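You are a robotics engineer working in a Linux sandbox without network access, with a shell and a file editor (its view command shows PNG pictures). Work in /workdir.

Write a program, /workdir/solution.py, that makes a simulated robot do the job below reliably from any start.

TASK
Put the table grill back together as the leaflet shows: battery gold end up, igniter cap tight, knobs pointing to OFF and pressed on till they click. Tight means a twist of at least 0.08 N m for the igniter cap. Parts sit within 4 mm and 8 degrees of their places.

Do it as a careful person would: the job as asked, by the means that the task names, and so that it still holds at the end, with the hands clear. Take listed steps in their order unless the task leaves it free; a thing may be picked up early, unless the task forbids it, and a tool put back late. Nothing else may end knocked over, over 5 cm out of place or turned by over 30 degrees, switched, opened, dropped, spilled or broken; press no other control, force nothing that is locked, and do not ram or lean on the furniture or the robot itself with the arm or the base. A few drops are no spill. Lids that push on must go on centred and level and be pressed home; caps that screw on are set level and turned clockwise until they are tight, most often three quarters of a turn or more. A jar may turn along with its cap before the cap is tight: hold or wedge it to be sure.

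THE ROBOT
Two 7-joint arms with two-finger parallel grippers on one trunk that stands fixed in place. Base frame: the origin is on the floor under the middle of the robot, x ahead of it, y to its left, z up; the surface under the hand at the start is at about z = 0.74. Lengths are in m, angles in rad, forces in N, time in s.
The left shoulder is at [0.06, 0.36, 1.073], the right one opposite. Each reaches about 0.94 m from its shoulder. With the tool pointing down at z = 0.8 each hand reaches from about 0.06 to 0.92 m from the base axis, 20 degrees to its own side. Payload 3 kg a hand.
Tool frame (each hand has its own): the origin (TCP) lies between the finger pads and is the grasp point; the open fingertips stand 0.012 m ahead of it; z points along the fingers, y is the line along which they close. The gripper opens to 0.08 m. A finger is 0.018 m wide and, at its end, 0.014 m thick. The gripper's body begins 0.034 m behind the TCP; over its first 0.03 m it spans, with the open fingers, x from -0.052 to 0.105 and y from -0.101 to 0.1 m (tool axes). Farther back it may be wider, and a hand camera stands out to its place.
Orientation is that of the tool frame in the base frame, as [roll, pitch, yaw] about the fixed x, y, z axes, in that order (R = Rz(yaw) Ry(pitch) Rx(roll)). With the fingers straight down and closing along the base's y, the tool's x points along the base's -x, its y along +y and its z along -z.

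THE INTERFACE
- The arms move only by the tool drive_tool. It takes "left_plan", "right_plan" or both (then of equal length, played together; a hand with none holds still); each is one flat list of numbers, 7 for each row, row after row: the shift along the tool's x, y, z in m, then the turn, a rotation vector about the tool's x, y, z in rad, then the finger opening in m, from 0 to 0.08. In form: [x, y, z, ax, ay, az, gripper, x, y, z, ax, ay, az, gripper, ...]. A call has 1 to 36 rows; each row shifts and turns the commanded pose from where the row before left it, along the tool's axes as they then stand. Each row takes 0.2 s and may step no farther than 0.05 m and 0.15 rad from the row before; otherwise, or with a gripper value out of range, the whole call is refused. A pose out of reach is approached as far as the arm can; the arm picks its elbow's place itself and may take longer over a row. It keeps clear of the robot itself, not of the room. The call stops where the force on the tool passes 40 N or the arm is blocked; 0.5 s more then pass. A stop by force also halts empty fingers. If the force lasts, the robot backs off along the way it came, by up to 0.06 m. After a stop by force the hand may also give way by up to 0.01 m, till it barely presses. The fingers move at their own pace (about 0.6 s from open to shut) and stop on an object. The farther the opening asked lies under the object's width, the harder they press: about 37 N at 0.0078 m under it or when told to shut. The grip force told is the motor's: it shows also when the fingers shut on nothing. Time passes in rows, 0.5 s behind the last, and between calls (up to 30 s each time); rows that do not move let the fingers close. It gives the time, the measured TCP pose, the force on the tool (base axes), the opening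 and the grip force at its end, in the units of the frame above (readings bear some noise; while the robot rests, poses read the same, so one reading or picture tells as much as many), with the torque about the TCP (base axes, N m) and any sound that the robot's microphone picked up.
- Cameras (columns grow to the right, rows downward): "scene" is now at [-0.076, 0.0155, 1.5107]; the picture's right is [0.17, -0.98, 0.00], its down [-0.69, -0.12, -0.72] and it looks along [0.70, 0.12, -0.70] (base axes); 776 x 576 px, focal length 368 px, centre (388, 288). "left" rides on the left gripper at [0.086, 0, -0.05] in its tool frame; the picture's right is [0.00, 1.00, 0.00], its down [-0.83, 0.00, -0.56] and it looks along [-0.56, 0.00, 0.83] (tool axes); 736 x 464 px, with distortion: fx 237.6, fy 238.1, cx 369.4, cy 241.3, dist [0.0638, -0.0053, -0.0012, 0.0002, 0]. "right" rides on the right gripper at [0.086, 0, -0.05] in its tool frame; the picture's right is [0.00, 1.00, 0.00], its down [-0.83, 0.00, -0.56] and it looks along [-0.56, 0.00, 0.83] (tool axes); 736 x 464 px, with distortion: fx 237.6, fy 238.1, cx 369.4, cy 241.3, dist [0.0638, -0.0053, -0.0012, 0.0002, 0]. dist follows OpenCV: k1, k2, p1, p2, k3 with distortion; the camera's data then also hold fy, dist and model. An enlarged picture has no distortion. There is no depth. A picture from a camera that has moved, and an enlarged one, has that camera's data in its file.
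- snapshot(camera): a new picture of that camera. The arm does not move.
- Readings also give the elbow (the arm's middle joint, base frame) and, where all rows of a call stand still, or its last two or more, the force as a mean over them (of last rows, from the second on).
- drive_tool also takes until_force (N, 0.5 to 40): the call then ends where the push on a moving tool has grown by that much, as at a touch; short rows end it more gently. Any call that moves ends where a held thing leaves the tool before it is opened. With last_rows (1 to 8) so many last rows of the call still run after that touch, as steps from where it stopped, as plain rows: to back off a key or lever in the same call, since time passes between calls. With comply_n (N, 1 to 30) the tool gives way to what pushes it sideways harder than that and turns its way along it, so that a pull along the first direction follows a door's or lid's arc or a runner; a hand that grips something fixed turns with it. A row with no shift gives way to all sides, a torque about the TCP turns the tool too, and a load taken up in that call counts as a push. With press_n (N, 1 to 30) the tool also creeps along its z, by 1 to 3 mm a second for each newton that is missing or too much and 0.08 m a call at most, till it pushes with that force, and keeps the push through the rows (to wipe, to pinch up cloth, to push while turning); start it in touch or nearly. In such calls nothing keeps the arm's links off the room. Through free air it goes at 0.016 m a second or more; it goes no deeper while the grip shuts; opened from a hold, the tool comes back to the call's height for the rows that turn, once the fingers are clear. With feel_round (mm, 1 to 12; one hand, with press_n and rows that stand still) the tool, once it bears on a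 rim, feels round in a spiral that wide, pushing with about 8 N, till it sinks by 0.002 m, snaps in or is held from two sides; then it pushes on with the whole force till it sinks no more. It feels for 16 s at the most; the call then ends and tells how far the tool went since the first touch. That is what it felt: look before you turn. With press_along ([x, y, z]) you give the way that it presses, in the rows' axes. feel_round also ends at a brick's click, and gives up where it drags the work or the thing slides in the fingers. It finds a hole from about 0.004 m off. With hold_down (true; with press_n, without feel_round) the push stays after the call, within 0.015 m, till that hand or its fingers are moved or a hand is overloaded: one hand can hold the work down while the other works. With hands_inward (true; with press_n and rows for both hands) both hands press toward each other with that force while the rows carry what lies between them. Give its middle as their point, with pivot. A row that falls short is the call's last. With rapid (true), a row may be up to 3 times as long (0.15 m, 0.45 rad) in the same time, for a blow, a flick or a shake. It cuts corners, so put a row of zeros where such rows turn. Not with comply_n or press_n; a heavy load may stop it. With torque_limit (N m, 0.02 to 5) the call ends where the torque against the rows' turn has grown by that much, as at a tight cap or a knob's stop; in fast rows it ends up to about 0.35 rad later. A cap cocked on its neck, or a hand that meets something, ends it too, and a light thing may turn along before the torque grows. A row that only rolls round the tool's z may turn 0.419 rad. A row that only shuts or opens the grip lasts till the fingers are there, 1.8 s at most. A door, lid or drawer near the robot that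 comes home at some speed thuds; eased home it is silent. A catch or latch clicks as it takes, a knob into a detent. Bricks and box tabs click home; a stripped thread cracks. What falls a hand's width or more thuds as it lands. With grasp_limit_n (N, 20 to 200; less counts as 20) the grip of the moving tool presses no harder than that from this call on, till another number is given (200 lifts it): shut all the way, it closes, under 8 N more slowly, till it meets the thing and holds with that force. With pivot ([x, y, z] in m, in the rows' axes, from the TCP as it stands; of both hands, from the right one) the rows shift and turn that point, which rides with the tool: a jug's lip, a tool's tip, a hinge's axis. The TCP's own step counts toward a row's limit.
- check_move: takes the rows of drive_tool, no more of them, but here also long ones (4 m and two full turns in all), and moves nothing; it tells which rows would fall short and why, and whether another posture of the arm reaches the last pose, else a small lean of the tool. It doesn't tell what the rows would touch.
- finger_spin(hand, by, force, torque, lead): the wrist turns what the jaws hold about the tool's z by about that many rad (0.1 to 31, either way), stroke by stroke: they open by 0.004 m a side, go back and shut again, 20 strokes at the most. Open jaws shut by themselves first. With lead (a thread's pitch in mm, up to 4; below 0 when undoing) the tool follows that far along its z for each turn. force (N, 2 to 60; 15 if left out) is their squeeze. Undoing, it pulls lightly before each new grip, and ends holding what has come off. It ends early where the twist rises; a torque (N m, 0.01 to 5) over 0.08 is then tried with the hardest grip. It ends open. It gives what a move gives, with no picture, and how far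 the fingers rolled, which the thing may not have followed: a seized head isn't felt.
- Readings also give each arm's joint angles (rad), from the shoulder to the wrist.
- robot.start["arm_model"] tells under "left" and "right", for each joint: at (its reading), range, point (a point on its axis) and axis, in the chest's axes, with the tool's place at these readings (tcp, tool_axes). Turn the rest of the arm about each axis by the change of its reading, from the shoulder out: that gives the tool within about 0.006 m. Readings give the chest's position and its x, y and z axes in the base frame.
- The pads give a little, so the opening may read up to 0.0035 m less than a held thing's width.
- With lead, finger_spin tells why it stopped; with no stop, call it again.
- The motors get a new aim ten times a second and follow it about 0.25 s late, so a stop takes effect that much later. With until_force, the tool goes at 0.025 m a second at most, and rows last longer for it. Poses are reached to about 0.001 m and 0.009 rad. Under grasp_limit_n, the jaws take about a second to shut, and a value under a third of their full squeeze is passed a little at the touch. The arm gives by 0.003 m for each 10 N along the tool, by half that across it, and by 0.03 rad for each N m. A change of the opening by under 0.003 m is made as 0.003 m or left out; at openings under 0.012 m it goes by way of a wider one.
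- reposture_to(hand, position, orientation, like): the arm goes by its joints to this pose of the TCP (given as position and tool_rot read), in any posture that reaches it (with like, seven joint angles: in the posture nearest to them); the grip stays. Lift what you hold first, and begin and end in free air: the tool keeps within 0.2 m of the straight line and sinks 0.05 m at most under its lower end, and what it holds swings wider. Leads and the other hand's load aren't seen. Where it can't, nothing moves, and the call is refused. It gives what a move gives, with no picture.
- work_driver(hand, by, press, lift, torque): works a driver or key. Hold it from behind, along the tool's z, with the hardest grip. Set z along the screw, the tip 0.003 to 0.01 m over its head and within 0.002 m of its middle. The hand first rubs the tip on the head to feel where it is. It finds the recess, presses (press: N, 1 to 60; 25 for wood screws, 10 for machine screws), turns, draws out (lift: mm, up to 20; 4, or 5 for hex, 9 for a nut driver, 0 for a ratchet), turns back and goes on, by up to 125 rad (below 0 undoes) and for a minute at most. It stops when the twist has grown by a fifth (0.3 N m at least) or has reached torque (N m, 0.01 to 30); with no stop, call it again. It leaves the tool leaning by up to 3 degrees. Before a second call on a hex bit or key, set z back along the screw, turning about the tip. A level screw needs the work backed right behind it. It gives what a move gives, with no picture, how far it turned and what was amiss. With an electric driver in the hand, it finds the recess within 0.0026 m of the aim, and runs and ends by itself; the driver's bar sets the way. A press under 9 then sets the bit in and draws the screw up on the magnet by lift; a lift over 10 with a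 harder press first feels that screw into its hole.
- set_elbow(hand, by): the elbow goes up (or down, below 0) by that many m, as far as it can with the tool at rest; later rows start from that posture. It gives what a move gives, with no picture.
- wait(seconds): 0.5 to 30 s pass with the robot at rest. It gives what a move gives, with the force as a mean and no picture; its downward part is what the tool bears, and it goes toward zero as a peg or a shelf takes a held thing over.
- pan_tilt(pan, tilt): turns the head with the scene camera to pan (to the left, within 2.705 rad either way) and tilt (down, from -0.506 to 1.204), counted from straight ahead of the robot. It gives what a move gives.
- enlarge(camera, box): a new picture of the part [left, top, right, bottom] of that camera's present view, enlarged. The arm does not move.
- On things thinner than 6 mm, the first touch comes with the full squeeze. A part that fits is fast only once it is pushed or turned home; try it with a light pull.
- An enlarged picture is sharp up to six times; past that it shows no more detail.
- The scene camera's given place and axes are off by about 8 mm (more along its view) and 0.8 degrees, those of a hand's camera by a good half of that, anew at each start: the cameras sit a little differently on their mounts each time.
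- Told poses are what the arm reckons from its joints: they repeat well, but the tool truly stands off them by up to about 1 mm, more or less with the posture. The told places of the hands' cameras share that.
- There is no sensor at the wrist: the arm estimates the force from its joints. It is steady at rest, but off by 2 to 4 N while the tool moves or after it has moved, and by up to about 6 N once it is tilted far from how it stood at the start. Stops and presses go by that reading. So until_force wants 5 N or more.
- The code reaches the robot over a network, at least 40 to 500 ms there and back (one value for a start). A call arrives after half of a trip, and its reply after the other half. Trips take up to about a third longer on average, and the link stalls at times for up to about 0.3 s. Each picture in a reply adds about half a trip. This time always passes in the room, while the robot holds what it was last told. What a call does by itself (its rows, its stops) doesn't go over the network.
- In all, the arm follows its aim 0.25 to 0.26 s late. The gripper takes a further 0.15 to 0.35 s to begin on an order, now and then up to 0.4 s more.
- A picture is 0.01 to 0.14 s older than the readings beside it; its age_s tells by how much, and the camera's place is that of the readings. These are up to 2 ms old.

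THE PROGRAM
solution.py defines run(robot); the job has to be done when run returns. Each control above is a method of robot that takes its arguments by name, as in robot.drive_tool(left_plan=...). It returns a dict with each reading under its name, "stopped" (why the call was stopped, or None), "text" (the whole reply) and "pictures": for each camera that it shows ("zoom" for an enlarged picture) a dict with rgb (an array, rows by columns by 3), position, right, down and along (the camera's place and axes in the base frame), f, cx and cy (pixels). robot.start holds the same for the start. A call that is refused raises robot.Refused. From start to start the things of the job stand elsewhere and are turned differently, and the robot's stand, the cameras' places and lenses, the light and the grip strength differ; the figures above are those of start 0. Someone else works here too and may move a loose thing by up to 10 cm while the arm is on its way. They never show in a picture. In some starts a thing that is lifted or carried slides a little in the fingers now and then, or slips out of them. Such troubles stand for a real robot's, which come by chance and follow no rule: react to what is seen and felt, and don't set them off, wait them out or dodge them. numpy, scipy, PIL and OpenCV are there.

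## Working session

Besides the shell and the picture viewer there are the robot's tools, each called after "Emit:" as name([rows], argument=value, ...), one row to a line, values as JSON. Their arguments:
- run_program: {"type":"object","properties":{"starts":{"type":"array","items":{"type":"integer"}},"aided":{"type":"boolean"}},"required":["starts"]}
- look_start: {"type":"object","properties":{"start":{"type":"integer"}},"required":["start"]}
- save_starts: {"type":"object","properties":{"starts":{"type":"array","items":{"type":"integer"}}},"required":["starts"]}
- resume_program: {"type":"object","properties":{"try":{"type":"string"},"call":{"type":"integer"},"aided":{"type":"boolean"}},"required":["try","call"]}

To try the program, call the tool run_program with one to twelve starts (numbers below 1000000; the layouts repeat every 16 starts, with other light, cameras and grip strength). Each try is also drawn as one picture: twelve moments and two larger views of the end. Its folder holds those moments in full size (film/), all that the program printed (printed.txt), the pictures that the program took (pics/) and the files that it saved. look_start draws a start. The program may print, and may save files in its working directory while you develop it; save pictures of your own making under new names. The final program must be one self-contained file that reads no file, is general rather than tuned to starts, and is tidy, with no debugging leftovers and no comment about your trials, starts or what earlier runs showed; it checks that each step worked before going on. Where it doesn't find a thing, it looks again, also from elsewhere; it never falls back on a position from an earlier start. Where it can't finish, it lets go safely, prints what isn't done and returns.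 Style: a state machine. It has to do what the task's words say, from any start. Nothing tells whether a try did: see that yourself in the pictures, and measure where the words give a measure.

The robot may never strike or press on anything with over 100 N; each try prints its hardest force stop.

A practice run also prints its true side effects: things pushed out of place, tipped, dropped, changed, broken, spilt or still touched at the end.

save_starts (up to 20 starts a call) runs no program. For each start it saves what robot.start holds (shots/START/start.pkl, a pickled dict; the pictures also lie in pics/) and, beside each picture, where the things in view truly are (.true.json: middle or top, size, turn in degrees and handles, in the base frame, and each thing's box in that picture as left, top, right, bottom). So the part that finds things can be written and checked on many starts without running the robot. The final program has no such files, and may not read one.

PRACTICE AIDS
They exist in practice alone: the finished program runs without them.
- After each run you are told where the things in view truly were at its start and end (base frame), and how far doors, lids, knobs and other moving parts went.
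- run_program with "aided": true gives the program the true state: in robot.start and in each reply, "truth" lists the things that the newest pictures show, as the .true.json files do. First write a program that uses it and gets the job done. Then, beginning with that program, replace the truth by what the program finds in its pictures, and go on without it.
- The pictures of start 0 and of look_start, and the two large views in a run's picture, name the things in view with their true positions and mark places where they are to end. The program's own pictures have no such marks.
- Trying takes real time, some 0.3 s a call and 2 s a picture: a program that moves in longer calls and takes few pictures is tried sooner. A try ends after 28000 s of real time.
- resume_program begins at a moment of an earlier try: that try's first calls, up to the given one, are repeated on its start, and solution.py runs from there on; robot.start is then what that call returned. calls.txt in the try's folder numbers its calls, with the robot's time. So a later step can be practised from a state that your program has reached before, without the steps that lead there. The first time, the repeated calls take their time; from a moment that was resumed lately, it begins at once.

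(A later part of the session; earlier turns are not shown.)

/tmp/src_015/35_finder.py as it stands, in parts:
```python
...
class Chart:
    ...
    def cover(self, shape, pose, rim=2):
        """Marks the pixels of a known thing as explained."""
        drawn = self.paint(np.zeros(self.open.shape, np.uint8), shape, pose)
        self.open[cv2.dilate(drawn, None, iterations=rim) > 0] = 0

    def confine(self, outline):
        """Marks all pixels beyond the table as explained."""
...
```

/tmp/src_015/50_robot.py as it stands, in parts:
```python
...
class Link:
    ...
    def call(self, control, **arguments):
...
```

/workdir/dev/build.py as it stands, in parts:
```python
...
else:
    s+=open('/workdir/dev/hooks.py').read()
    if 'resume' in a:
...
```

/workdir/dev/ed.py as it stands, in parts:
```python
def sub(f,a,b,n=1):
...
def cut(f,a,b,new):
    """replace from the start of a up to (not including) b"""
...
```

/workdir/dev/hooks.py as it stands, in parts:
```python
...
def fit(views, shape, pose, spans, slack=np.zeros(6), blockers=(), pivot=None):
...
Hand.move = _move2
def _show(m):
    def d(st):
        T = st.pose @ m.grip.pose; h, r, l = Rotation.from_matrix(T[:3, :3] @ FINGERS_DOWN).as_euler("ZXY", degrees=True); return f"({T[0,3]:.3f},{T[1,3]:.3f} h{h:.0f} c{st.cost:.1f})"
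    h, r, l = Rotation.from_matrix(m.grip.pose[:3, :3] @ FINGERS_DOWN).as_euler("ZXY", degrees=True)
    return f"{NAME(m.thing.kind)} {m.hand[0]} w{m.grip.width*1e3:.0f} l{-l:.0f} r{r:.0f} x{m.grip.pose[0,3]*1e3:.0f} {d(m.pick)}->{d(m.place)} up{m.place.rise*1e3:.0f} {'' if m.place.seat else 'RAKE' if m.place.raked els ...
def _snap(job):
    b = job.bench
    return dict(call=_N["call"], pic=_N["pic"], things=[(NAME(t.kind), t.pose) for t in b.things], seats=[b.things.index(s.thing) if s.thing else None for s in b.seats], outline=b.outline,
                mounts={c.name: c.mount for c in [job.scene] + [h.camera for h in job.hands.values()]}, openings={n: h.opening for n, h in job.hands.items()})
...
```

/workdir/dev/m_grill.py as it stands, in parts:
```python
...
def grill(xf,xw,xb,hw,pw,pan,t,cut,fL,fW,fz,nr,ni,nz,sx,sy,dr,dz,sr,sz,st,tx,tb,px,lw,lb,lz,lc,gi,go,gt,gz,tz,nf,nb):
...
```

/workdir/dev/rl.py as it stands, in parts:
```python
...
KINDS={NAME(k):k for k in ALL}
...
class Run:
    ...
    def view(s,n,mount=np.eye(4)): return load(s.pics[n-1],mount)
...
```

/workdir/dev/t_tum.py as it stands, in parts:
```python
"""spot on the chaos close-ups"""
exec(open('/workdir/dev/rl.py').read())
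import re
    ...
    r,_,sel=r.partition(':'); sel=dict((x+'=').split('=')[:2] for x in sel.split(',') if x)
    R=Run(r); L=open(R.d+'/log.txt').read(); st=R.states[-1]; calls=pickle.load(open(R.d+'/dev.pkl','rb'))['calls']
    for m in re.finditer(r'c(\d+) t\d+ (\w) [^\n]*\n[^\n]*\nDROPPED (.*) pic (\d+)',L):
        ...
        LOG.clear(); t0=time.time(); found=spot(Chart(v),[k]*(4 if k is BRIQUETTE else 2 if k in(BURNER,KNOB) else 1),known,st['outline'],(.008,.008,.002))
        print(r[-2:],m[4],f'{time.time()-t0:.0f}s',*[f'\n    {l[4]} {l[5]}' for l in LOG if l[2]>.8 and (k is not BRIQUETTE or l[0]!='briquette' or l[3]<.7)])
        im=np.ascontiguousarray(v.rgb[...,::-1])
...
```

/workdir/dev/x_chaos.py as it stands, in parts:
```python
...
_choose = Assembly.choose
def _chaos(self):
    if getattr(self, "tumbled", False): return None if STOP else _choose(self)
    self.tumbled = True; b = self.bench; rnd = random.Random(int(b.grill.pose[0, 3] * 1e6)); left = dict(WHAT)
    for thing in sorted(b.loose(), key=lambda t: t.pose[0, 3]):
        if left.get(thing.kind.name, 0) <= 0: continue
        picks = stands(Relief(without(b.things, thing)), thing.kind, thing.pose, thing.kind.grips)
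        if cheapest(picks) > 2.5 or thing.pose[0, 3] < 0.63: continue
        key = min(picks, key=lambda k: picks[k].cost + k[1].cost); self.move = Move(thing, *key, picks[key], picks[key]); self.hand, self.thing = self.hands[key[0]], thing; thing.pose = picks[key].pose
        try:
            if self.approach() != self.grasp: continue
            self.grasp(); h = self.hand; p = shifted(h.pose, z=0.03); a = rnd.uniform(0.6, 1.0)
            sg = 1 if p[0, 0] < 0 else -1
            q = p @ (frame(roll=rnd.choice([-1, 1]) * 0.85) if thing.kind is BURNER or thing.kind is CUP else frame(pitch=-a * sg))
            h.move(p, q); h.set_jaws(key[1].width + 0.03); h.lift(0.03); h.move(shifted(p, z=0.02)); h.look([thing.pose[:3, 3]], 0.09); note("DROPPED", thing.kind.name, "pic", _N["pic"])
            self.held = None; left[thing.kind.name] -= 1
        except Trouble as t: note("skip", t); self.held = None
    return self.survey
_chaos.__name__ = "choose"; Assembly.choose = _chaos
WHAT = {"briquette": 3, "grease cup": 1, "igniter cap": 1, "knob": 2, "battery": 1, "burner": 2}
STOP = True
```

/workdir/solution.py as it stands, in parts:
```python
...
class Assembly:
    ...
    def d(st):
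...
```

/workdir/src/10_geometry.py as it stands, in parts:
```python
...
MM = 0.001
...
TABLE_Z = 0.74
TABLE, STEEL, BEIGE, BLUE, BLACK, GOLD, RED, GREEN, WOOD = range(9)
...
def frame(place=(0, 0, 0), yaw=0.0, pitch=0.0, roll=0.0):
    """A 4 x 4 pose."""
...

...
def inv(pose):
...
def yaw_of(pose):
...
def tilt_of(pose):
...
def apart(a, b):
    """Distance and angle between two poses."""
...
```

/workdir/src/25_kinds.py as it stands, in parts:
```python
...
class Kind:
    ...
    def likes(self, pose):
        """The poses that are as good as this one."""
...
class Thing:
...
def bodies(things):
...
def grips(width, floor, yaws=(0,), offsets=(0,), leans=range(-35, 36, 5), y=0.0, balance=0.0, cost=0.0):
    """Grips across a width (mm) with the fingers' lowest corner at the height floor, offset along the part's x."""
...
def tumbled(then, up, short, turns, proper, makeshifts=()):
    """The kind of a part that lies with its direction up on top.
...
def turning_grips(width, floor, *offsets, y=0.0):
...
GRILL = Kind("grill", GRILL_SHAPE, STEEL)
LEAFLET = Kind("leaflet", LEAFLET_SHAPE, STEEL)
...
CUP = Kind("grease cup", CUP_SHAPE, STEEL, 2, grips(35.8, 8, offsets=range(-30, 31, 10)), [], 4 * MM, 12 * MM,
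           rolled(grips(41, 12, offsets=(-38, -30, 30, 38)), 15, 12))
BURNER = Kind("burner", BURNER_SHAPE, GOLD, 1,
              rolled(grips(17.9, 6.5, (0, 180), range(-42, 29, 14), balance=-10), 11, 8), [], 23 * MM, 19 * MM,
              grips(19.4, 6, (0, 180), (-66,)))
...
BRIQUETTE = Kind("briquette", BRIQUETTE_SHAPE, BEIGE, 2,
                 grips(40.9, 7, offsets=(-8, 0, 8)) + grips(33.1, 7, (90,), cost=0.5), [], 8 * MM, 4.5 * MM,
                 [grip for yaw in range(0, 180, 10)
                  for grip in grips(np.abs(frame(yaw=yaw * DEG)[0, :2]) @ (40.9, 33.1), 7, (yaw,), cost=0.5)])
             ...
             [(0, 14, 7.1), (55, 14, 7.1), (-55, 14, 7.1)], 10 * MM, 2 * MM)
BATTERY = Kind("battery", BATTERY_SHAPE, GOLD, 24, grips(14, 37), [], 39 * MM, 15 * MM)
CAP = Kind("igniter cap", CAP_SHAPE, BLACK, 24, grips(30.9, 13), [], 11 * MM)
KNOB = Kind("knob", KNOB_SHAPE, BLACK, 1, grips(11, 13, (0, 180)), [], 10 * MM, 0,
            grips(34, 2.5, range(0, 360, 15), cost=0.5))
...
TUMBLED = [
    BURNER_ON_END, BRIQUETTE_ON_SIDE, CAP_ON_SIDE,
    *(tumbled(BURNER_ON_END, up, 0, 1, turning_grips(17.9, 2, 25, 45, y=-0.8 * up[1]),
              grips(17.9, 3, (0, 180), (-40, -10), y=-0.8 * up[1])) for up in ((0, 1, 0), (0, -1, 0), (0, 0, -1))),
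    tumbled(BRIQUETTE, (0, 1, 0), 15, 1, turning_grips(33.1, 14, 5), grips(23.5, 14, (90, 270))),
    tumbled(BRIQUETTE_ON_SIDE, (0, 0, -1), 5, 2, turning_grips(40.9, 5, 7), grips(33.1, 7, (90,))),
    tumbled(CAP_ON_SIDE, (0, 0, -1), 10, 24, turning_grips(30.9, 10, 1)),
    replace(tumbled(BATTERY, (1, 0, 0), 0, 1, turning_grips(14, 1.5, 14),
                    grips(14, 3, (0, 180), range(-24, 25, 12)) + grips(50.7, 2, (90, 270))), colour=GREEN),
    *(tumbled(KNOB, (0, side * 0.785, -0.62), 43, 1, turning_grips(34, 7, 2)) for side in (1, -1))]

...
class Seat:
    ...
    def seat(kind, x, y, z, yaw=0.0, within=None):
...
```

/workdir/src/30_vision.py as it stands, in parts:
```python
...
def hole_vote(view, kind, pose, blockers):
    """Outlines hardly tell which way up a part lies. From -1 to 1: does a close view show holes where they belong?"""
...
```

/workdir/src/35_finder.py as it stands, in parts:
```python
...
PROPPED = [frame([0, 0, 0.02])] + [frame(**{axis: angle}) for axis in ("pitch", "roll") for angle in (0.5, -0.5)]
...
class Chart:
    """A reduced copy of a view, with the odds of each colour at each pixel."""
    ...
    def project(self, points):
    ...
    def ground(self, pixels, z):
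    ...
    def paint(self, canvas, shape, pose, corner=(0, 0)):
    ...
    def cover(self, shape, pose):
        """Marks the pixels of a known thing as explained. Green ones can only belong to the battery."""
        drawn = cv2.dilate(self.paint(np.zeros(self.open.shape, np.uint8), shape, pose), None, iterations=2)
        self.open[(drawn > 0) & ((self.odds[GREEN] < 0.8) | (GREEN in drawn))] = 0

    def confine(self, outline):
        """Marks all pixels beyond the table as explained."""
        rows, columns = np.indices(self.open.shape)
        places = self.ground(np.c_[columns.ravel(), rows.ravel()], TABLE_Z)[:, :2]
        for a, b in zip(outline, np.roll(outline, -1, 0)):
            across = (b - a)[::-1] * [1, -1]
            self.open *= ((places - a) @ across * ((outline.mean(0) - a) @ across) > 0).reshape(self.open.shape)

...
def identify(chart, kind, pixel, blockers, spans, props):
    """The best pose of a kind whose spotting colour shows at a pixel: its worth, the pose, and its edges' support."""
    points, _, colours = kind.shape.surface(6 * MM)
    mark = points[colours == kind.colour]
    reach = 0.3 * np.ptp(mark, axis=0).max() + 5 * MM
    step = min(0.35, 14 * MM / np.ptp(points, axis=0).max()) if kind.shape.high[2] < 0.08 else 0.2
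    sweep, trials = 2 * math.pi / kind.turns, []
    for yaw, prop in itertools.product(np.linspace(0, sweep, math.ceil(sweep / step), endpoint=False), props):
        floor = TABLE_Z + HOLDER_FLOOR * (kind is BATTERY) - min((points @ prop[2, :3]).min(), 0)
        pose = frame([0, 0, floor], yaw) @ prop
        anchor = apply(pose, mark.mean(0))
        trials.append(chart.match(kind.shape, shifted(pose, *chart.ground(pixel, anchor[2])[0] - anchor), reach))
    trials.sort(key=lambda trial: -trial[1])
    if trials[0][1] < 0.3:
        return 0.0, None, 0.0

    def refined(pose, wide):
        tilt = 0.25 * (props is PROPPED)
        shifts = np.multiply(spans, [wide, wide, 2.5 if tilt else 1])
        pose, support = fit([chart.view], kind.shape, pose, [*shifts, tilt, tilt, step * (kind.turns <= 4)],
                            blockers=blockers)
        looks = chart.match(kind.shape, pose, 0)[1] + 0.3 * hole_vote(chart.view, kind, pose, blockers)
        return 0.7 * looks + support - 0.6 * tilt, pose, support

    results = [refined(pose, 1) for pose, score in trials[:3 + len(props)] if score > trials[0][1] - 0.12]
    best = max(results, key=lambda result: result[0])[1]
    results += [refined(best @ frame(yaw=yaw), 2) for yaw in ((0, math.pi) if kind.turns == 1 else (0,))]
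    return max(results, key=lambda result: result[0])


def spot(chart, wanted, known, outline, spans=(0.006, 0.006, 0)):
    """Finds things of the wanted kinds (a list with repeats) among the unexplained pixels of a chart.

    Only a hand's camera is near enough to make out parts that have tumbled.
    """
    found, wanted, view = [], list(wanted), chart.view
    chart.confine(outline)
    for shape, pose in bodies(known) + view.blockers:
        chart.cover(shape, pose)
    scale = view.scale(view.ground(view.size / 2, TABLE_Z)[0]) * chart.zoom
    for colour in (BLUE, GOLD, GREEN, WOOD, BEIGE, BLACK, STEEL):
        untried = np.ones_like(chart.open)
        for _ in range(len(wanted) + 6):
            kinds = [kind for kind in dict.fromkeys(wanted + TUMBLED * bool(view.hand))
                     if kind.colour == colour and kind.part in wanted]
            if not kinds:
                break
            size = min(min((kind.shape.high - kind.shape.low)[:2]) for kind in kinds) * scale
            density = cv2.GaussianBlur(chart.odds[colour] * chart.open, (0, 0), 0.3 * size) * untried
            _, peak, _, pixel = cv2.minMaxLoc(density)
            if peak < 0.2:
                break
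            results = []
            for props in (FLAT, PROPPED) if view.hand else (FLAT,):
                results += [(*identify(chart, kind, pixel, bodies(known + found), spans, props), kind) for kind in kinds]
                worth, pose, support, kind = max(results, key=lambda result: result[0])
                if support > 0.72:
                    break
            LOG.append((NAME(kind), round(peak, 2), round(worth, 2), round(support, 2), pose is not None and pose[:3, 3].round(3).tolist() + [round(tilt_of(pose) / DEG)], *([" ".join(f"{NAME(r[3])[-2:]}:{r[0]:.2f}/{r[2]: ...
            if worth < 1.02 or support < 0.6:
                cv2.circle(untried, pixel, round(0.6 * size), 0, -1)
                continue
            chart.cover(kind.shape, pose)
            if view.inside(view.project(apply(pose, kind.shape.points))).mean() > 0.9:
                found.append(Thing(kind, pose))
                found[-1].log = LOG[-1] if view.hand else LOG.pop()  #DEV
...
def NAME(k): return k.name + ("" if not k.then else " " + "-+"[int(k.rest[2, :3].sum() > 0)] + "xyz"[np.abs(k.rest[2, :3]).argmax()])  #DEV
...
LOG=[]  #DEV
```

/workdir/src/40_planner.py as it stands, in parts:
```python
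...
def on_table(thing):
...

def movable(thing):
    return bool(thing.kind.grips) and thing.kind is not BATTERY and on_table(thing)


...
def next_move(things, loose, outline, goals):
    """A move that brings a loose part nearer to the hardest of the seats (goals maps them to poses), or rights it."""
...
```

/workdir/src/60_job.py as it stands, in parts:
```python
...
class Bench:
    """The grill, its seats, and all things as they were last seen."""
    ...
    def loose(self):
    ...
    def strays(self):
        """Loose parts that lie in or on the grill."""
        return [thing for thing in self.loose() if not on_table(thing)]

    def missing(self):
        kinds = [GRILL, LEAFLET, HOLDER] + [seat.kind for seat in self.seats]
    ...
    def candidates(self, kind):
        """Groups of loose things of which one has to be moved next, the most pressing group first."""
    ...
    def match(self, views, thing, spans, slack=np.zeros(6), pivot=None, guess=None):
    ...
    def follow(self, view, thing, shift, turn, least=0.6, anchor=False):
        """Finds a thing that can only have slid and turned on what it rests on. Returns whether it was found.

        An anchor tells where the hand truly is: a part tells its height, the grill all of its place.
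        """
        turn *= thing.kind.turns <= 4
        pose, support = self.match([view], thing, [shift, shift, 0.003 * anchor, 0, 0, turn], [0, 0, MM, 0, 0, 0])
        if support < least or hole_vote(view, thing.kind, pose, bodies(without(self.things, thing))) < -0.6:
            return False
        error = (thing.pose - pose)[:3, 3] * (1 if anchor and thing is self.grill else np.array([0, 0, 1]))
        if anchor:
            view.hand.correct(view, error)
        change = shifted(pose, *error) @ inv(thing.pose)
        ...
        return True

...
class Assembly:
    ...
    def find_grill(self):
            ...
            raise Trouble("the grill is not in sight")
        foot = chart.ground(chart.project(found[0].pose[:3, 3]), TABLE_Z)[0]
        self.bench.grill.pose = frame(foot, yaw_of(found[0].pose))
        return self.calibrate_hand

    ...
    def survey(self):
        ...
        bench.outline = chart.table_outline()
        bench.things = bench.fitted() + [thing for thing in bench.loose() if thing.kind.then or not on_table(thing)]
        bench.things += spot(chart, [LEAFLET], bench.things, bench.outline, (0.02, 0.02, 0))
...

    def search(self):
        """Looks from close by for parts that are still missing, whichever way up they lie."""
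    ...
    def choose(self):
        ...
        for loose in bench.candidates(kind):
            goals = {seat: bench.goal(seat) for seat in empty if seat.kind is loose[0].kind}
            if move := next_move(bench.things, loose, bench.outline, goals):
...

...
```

View /workdir/pics/t.png

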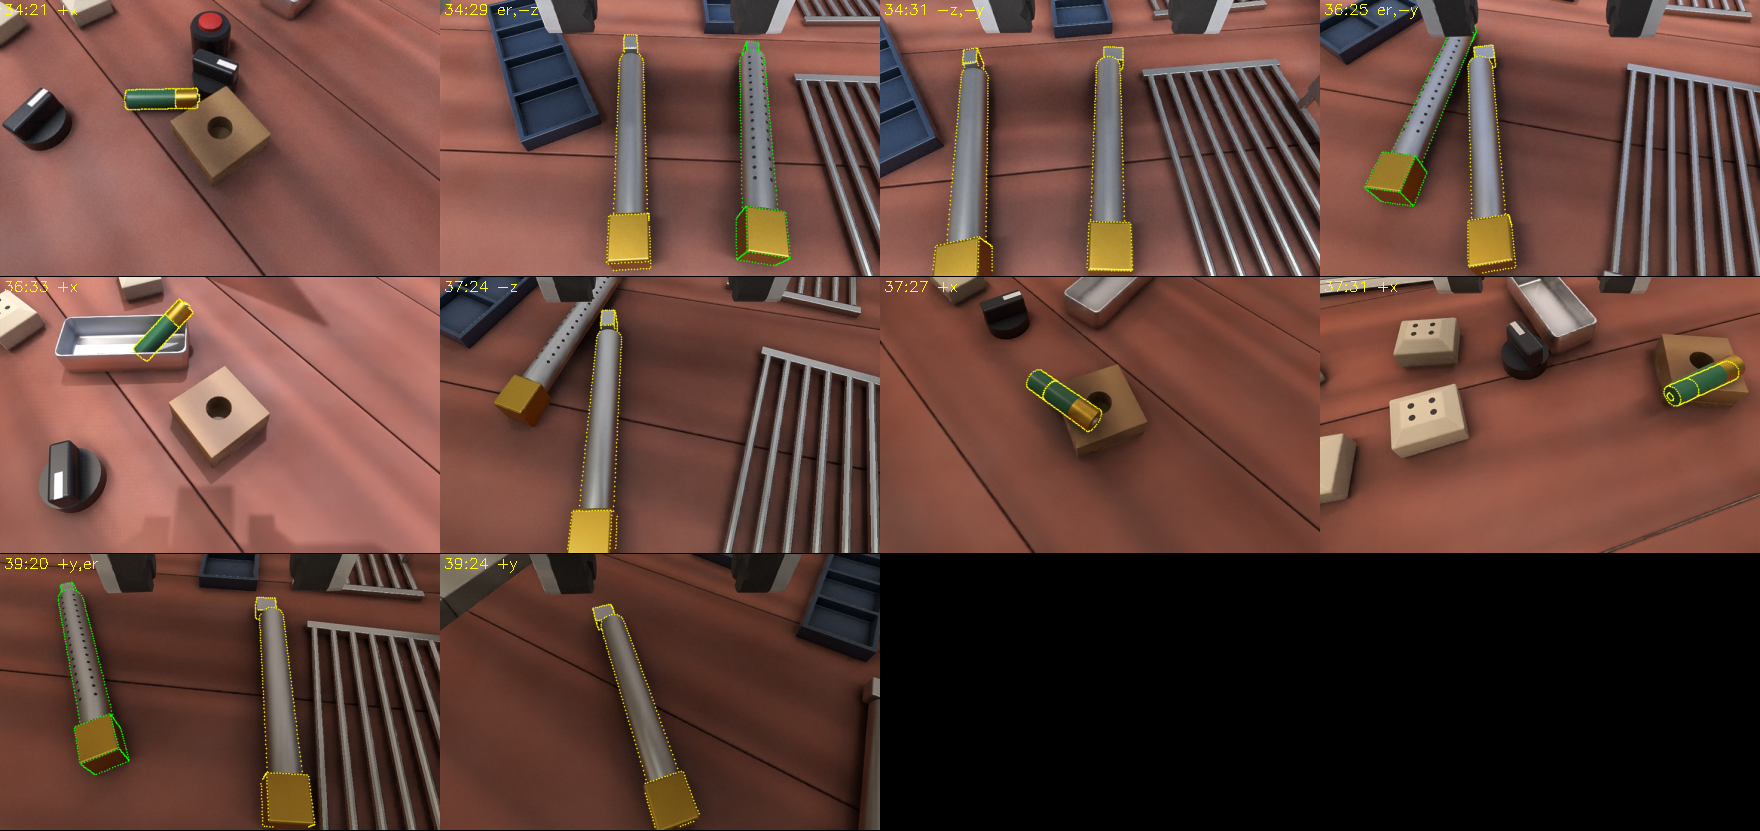

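```bash
cd /workdir && python3 - <<'E'
exec(open('dev/ed.py').read())
f='src/35_finder.py'
cut(f,'        """Marks the pixels of a known thing',"    def confine",'''        """Marks the pixels of a known thing as explained."""
        drawn = self.paint(np.zeros(self.open.shape, np.uint8), shape, pose)
        self.open[cv2.dilate(drawn, None, iterations=2) > 0] = 0

''')
sub(f,'''    for shape, pose in bodies(known) + view.blockers:
        chart.cover(shape, pose)
''','')
sub(f,'''(BLUE, GOLD, GREEN, WOOD, BEIGE, BLACK, STEEL):
''','''(GREEN, BLUE, GOLD, WOOD, BEIGE, BLACK, STEEL):
        if colour == BLUE:  # not before: only the battery is green, and it may lie on other things
            for shape, pose in bodies(known) + view.blockers:
                chart.cover(shape, pose)
''')
sub(f,"                if support > 0.72:\n","                if worth > 1.22:\n")
f='src/25_kinds.py'
cut(f,"    replace(tumbled(BATTERY","    *(tumbled(KNOB","    tumbled(BATTERY, (1, 0, 0), 0, 1, turning_grips(14, 1.5, 14),\n            grips(14, 3, (0, 180), range(-24, 25, 12)) + grips(50.7, 2, (90, 270))),\n")
sub(f,"BATTERY_SHAPE, GOLD,","BATTERY_SHAPE, GREEN,")
E
cat > dev/t_sur.py <<'E'
"""replays the first survey of runs"""
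exec(open('/workdir/dev/rl.py').read())
import re
from multiprocessing import Pool
def one(d):
    R=Run(d[5:]); L=open(R.d+'/log.txt').read(); st=R.states[0]
    m=re.search(r'SURVEY after call.*?fit\d+ pic(\d+)',L,re.S); ref=[Thing(KINDS[n],p) for n,p in st['things']]
    b=Bench(); b.grill=ref[0]; b.things=[t for t in ref if t.kind in(GRILL,LEAFLET)]; LOG.clear()
    for n in range(int(m[1])+2,st['pic']+1): b.things+=spot(Chart(R.view(n,st['mounts']['scene'])),b.missing(),b.things,st['outline'])
    odd=[(t.kind.name,t.pose[:2,3].round(3).tolist()) for t in b.things if min([apart(l,r.pose)[0]+.03*apart(l,r.pose)[1] for r in ref if r.kind is t.kind for l in t.kind.likes(t.pose)],default=1)>.008]
    return d[5:].replace('_start',':')+' '+' '.join(map(str,[*[t.log[1:4] for t in b.things if t.kind is BATTERY],*['MISS '+k.name for k in b.missing()],*odd]))
with Pool(2) as p: print(' | '.join(p.map(one,[d for g in sys.argv[1:] for d in sorted(glob.glob('runs/'+g))])))
E
python3 dev/t_tum.py 015_start34:21 015_start36:33 015_start37:20=battery,27,31=battery 015_start39:30; python3 dev/t_sur.py '013*' '014*'
```

```text
34 21 1s 
    [0.678, -0.349, 0.739, 0] +x:1.25/0.73 ry:0.00/0.00
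36 33 4s 
    [0.805, -0.329, 0.75, 29] +x:1.32/1.00 +x:0.98/0.53 ry:0.68/0.60
37 20 1s 
    [0.743, -0.344, 0.743, 0] ry:1.39/0.93 +x:0.89/0.55
37 27 5s 
    [0.728, -0.329, 0.757, 3] +x:1.32/0.95 +x:1.22/0.70 ry:0.63/0.52
37 31 4s 
    [0.727, -0.33, 0.758, 2] +x:1.28/0.95 ry:0.70/0.52 ry:0.59/0.30
39 30 0s 
    [0.84, -0.322, 0.74, 0] +x:1.30/0.78 ry:0.00/0.00
013:0 (0.83, 1.24, 0.84) | 013:1 (0.8, 1.22, 0.82) | 013:10 (0.81, 1.23, 0.83) | 013:11 (0.84, 1.23, 0.83) | 013:12 (0.82, 1.25, 0.85) | 013:13 (0.81, 1.2, 0.81) | 013:2 (0.84, 1.21, 0.82) | 013:3 (0.83, 1.2, 0.79) | 013:5 (0.83, 1.23, 0.83) | 013:6 (0.78, 1.25, 0.86) | 013:8 (0.81, 1.23, 0.82) ('grease cup', [0.834, -0.205]) | 013:9 (0.82, 1.19, 0.77) | 014:17 (0.82, 1.16, 0.75) | 014:18 (0.85, 1.22, 0.82) | 014:19 (0.82, 1.15, 0.75) | 014:21 (0.85, 1.17, 0.77) | 014:22 (0.8, 1.22, 0.83) | 014:24 (0.79, 1.2, 0.81) | 014:25 (0.83, 1.23, 0.82) | 014:26 (0.81, 1.21, 0.81) | 014:28 (0.82, 1.21, 0.81) | 014:29 (0.67, 1.21, 0.84) ('briquette', [0.711, -0.09]) | 014:30 (0.83, 1.16, 0.75) | 014:31 (0.81, 1.2, 0.81)
```

```bash
cd /workdir && python3 - <<'E'
exec(open('dev/ed.py').read())
f='src/35_finder.py'
cut(f,"    def refined(pose, wide):","    results = [refined(pose, 1)",'''    def refined(guess, wide):
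        view, tilt = chart.view, 0.25 * (props is PROPPED)
        shifts = np.multiply(spans, [wide, wide, 2.5 if tilt else 1])
        pose, support = fit([view], kind.shape, guess, [*shifts, tilt, tilt, step * (kind.turns <= 4)],
                            blockers=blockers)
        looks = chart.match(kind.shape, pose, 0)[1] + 0.3 * hole_vote(view, kind, pose, blockers)
        if not tilt:
            pose = frame(view.ground(view.project(pose[:3, 3]), guess[2, 3])[0], yaw_of(pose))
        return 0.7 * looks + support - 0.6 * tilt, pose, support

''')
f='src/60_job.py'
cut(f,"        foot = chart.ground(","        return self.calibrate_hand","        self.bench.grill.pose = found[0].pose\n")
sub(f,"        return [thing for thing in self.loose() if not on_table(thing)]\n","        return [thing for thing in self.loose()\n                if not on_table(thing) and np.abs((inv(self.grill.pose) @ thing.pose)[:2, 3]).max() < 0.125]\n")
sub(f,"[thing for thing in bench.loose() if thing.kind.then or not on_table(thing)]","[thing for thing in bench.loose() if thing.kind.then or propped(thing)]")
sub(f,'''        pose, support = self.match([view], thing, [shift, shift, 0.003 * anchor, 0, 0, turn], [0, 0, MM, 0, 0, 0])
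''','''        askew = 0.1 * (thing in self.loose() and propped(thing))
        pose, support = self.match([view], thing, [shift, shift, 0.003 * anchor, 0, 0, turn],
                                   [0, 0, MM + 0.05 * askew, askew, askew, 0])
''')
sub(f,"np.array([0, 0, 1]))\n","np.array([0, 0, not askew]))\n")
sub(f,"for seat in empty if seat.kind is loose[0].kind}","for seat in empty if seat.kind is kind is loose[0].kind}")
sub('src/40_planner.py',"def movable(",'''def propped(thing):
    return thing.pose[2, 3] > TABLE_Z + 5 * MM or tilt_of(thing.pose) > 0.03


def movable(''')
sub('dev/x_chaos.py','return None if STOP else _choose(self)','return None if STOP and not self.bench.candidates(None) else _choose(self)')
sub('dev/x_chaos.py',"thing.kind is BURNER or thing.kind is CUP","thing.kind in (BURNER, KNOB)")
sub('dev/x_chaos.py',"self.held = None; left","self.held = None; b.lost.insert(0, thing); left")
sub('dev/x_chaos.py','"briquette": 3, "grease cup": 1, "igniter cap": 1, "knob": 2, "battery": 1, "burner": 2}','"briquette": 2, "igniter cap": 1, "knob": 1, "battery": 1, "burner": 1}')
open('dev/x_chaos.py','a').write('if STOP: Bench.candidates = lambda self, kind: [[t] for k in TUMBLED for t in self.loose() if t.kind is k]\n')
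E
python3 dev/build.py -p 10 -x dev/x_chaos.py; cat > /tmp/a.py <<'E'
exec(open('/workdir/dev/rl.py').read())
H=open('dev/hooks.py').read(); exec(H[H.index('def _show'):H.index('def _snap')])
st=Run('015_start34').states[-1]
for k in TUMBLED[2:]:
  for yaw in (0,2.6):
    things=[Thing(KINDS[n],p) for n,p in st['things']]
    t=[t for t in things if t.kind is (BURNER if k.part is BURNER else BRIQUETTE)][1]; t.kind=k; t.pose=t.pose@frame(yaw=yaw if k.part is not BURNER else math.pi*(yaw>0)); t0=time.time(); o=[]
    while t.kind.then and len(o)<6:
        m=next_move(things,[t],st['outline'],{})
        if not m: o.append('NONE'); break
        o.append(re.sub(r'\(\d\.\d+,-?\d\.\d+ ','(',_show(m)).replace(' up0','').replace(' r0','').replace(k.name,'')) if (re:=__import__('re')) else 0
        m.thing.pose=m.place.pose
        if m.place.turned: t.kind,t.pose=m.place.turned.kind,m.place.turned.pose
    print(NAME(k),f'{time.time()-t0:.0f}s',' |'.join(o))
E
python3 /tmp/a.py
```

```text
2077 lines
igniter cap +x 2s  +x r w32 l-0 x0 (h95 c0.4)->(h15 c0.0) RELAY | +x r w31 l25 x5 (h105 c0.0)->(h105 c0.3) TURN
igniter cap +x 2s  +x r w32 l-0 x0 (h64 c0.1)->(h150 c0.0) RELAY | +x r w31 l25 x5 (h60 c0.0)->(h105 c0.3) TURN
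burner +y 4s  +y l w18 l-10 x46 (h-1 c2.8)->(h-90 c0.0) RELAY | +y l w18 l-35 x28 (h-90 c0.0)->(h-45 c2.0) TURN | +x l w18 l55 x9 (h45 c1.1)->(h-135 c1.3) TURN
burner +y 4s  +y l w18 l-0 x25 (h-1 c0.1)->(h90 c0.0) RELAY | +y l w18 l-35 x28 (h-90 c0.0)->(h-45 c2.0) TURN | +x l w18 l55 x9 (h45 c1.1)->(h-135 c1.3) TURN
burner -y 4s  -y l w18 l-0 x45 (h-1 c2.5)->(h-60 c0.0) RELAY | -y l w18 l-35 x28 (h-60 c0.0)->(h60 c1.9) TURN | +x l w18 l55 x9 (h-30 c1.0)->(h-135 c1.4) TURN
burner -y 4s  -y l w18 l-0 x25 (h-1 c0.1)->(h90 c0.0) RELAY | -y l w18 l-35 x28 (h-90 c0.0)->(h60 c1.9) TURN | +x l w18 l55 x9 (h-30 c1.0)->(h-135 c1.4) TURN
burner -z 4s  -z l w18 l-0 x45 (h-1 c2.5)->(h-60 c0.0) RELAY | -z l w18 l-35 x28 (h-60 c0.0)->(h-105 c2.0) TURN | +x l w18 l55 x9 (h75 c0.1)->(h-135 c1.4) TURN
burner -z 4s  -z l w18 l-0 x25 (h-1 c0.1)->(h90 c0.0) RELAY | -z l w18 l-35 x28 (h-90 c0.0)->(h-105 c1.9) TURN | +x l w18 l55 x9 (h75 c0.1)->(h-135 c1.4) TURN
briquette +y 4s  +y r w24 l-0 x0 (h95 c0.1)->(h-30 c0.0) RELAY | +y r w33 l20 x7 (h60 c0.0)->(h135 c0.3) TURN
briquette +y 4s  +y r w24 l-0 x0 (h64 c0.1)->(h135 c0.0) RELAY | +y r w33 l20 x7 (h45 c0.0)->(h135 c0.3) TURN
briquette -z 4s  -z r w33 l10 x-0 (h95 c0.1)->(h45 c0.0) RELAY | -z r w41 l30 x9 (h-45 c0.1)->(h120 c0.8) TURN | +x r w41 l20 x7 (h120 c0.2)->(h105 c0.2) TURN
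briquette -z 4s  -z r w33 l-0 x0 (h64 c0.1)->(h45 c0.0) RELAY | -z r w41 l30 x9 (h-45 c0.1)->(h120 c0.8) TURN | +x r w41 l20 x7 (h120 c0.2)->(h105 c0.2) TURN
igniter cap -z 2s  -z r w31 l30 x3 (h65 c0.1)->(h60 c1.0) TURN | +x r w31 l25 x5 (h60 c0.1)->(h105 c0.3) TURN
igniter cap -z 2s  -z r w31 l30 x3 (h64 c0.1)->(h60 c1.0) TURN | +x r w31 l25 x5 (h60 c0.1)->(h105 c0.3) TURN
battery +x 2s  +x r w14 l-0 x-24 (h5 c0.1)->(h75 c0.0) RELAY | +x r w14 l-45 x17 (h75 c0.0)->(h-45 c0.3) TURN
battery +x 2s  +x r w51 l-0 x0 (h64 c0.0)->(h45 c0.0) RELAY | +x r w14 l-45 x17 (h135 c0.1)->(h-45 c0.2) TURN
knob +y 14s grate l w5 l-0 x-24 (h-5 c0.1)->(h-0 c0.0) RELAY |grate r w5 l20 x-26 (h-0 c0.6)->(h-10 c1.9) RAKE |grate r w5 l10 x-13 (h-10 c0.1)->(h30 c0.0) RELAY |grate r w5 l15 x-25 (h30 c0.0)->(h-10 c1.9) RAKE |grate r w5 l10 x-13 (h-10 c0.1)->(h30 c0.0) RELAY |grate r w5 l15 x-25 (h30 c0.0)->(h-10 c1.9) RAKE
knob +y 15s grate l w5 l-0 x-24 (h-5 c0.1)->(h-0 c0.0) RELAY |grate r w5 l20 x-26 (h-0 c0.6)->(h-10 c2.0) RAKE |grate r w5 l10 x-1 (h-10 c0.1)->(h30 c0.0) RELAY |grate r w5 l15 x-25 (h30 c0.0)->(h-10 c2.0) RAKE |grate r w5 l10 x-1 (h-10 c0.1)->(h30 c0.0) RELAY |grate r w5 l15 x-25 (h30 c0.0)->(h-10 c2.0) RAKE
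knob -y 13s grate l w5 l-0 x-24 (h-5 c0.1)->(h-0 c0.0) RELAY |grate r w5 l20 x-26 (h-0 c0.6)->(h-10 c1.9) RAKE |grate r w5 l10 x-13 (h-10 c0.1)->(h30 c0.0) RELAY |grate r w5 l15 x-25 (h30 c0.0)->(h-10 c1.9) RAKE |grate r w5 l10 x-13 (h-10 c0.1)->(h30 c0.0) RELAY |grate r w5 l15 x-25 (h30 c0.0)->(h-10 c1.9) RAKE
knob -y 14s grate l w5 l-0 x-24 (h-5 c0.1)->(h-0 c0.0) RELAY |grate r w5 l20 x-26 (h-0 c0.6)->(h-10 c2.0) RAKE |grate r w5 l10 x-1 (h-10 c0.1)->(h30 c0.0) RELAY |grate r w5 l15 x-25 (h30 c0.0)->(h-10 c2.0) RAKE |grate r w5 l10 x-1 (h-10 c0.1)->(h30 c0.0) RELAY |grate r w5 l15 x-25 (h30 c0.0)->(h-10 c2.0) RAKE
```

```bash
cd /workdir && python3 - <<'E'
exec(open('dev/ed.py').read())
sub('src/25_kinds.py',"turning_grips(34, 7, 2)) for side","turning_grips(34, 7, 2), grips(34, 7, (90, 270)))\n      for side")
E
python3 dev/build.py -p 10 -x dev/x_chaos.py
```

```text
2078 lines
```

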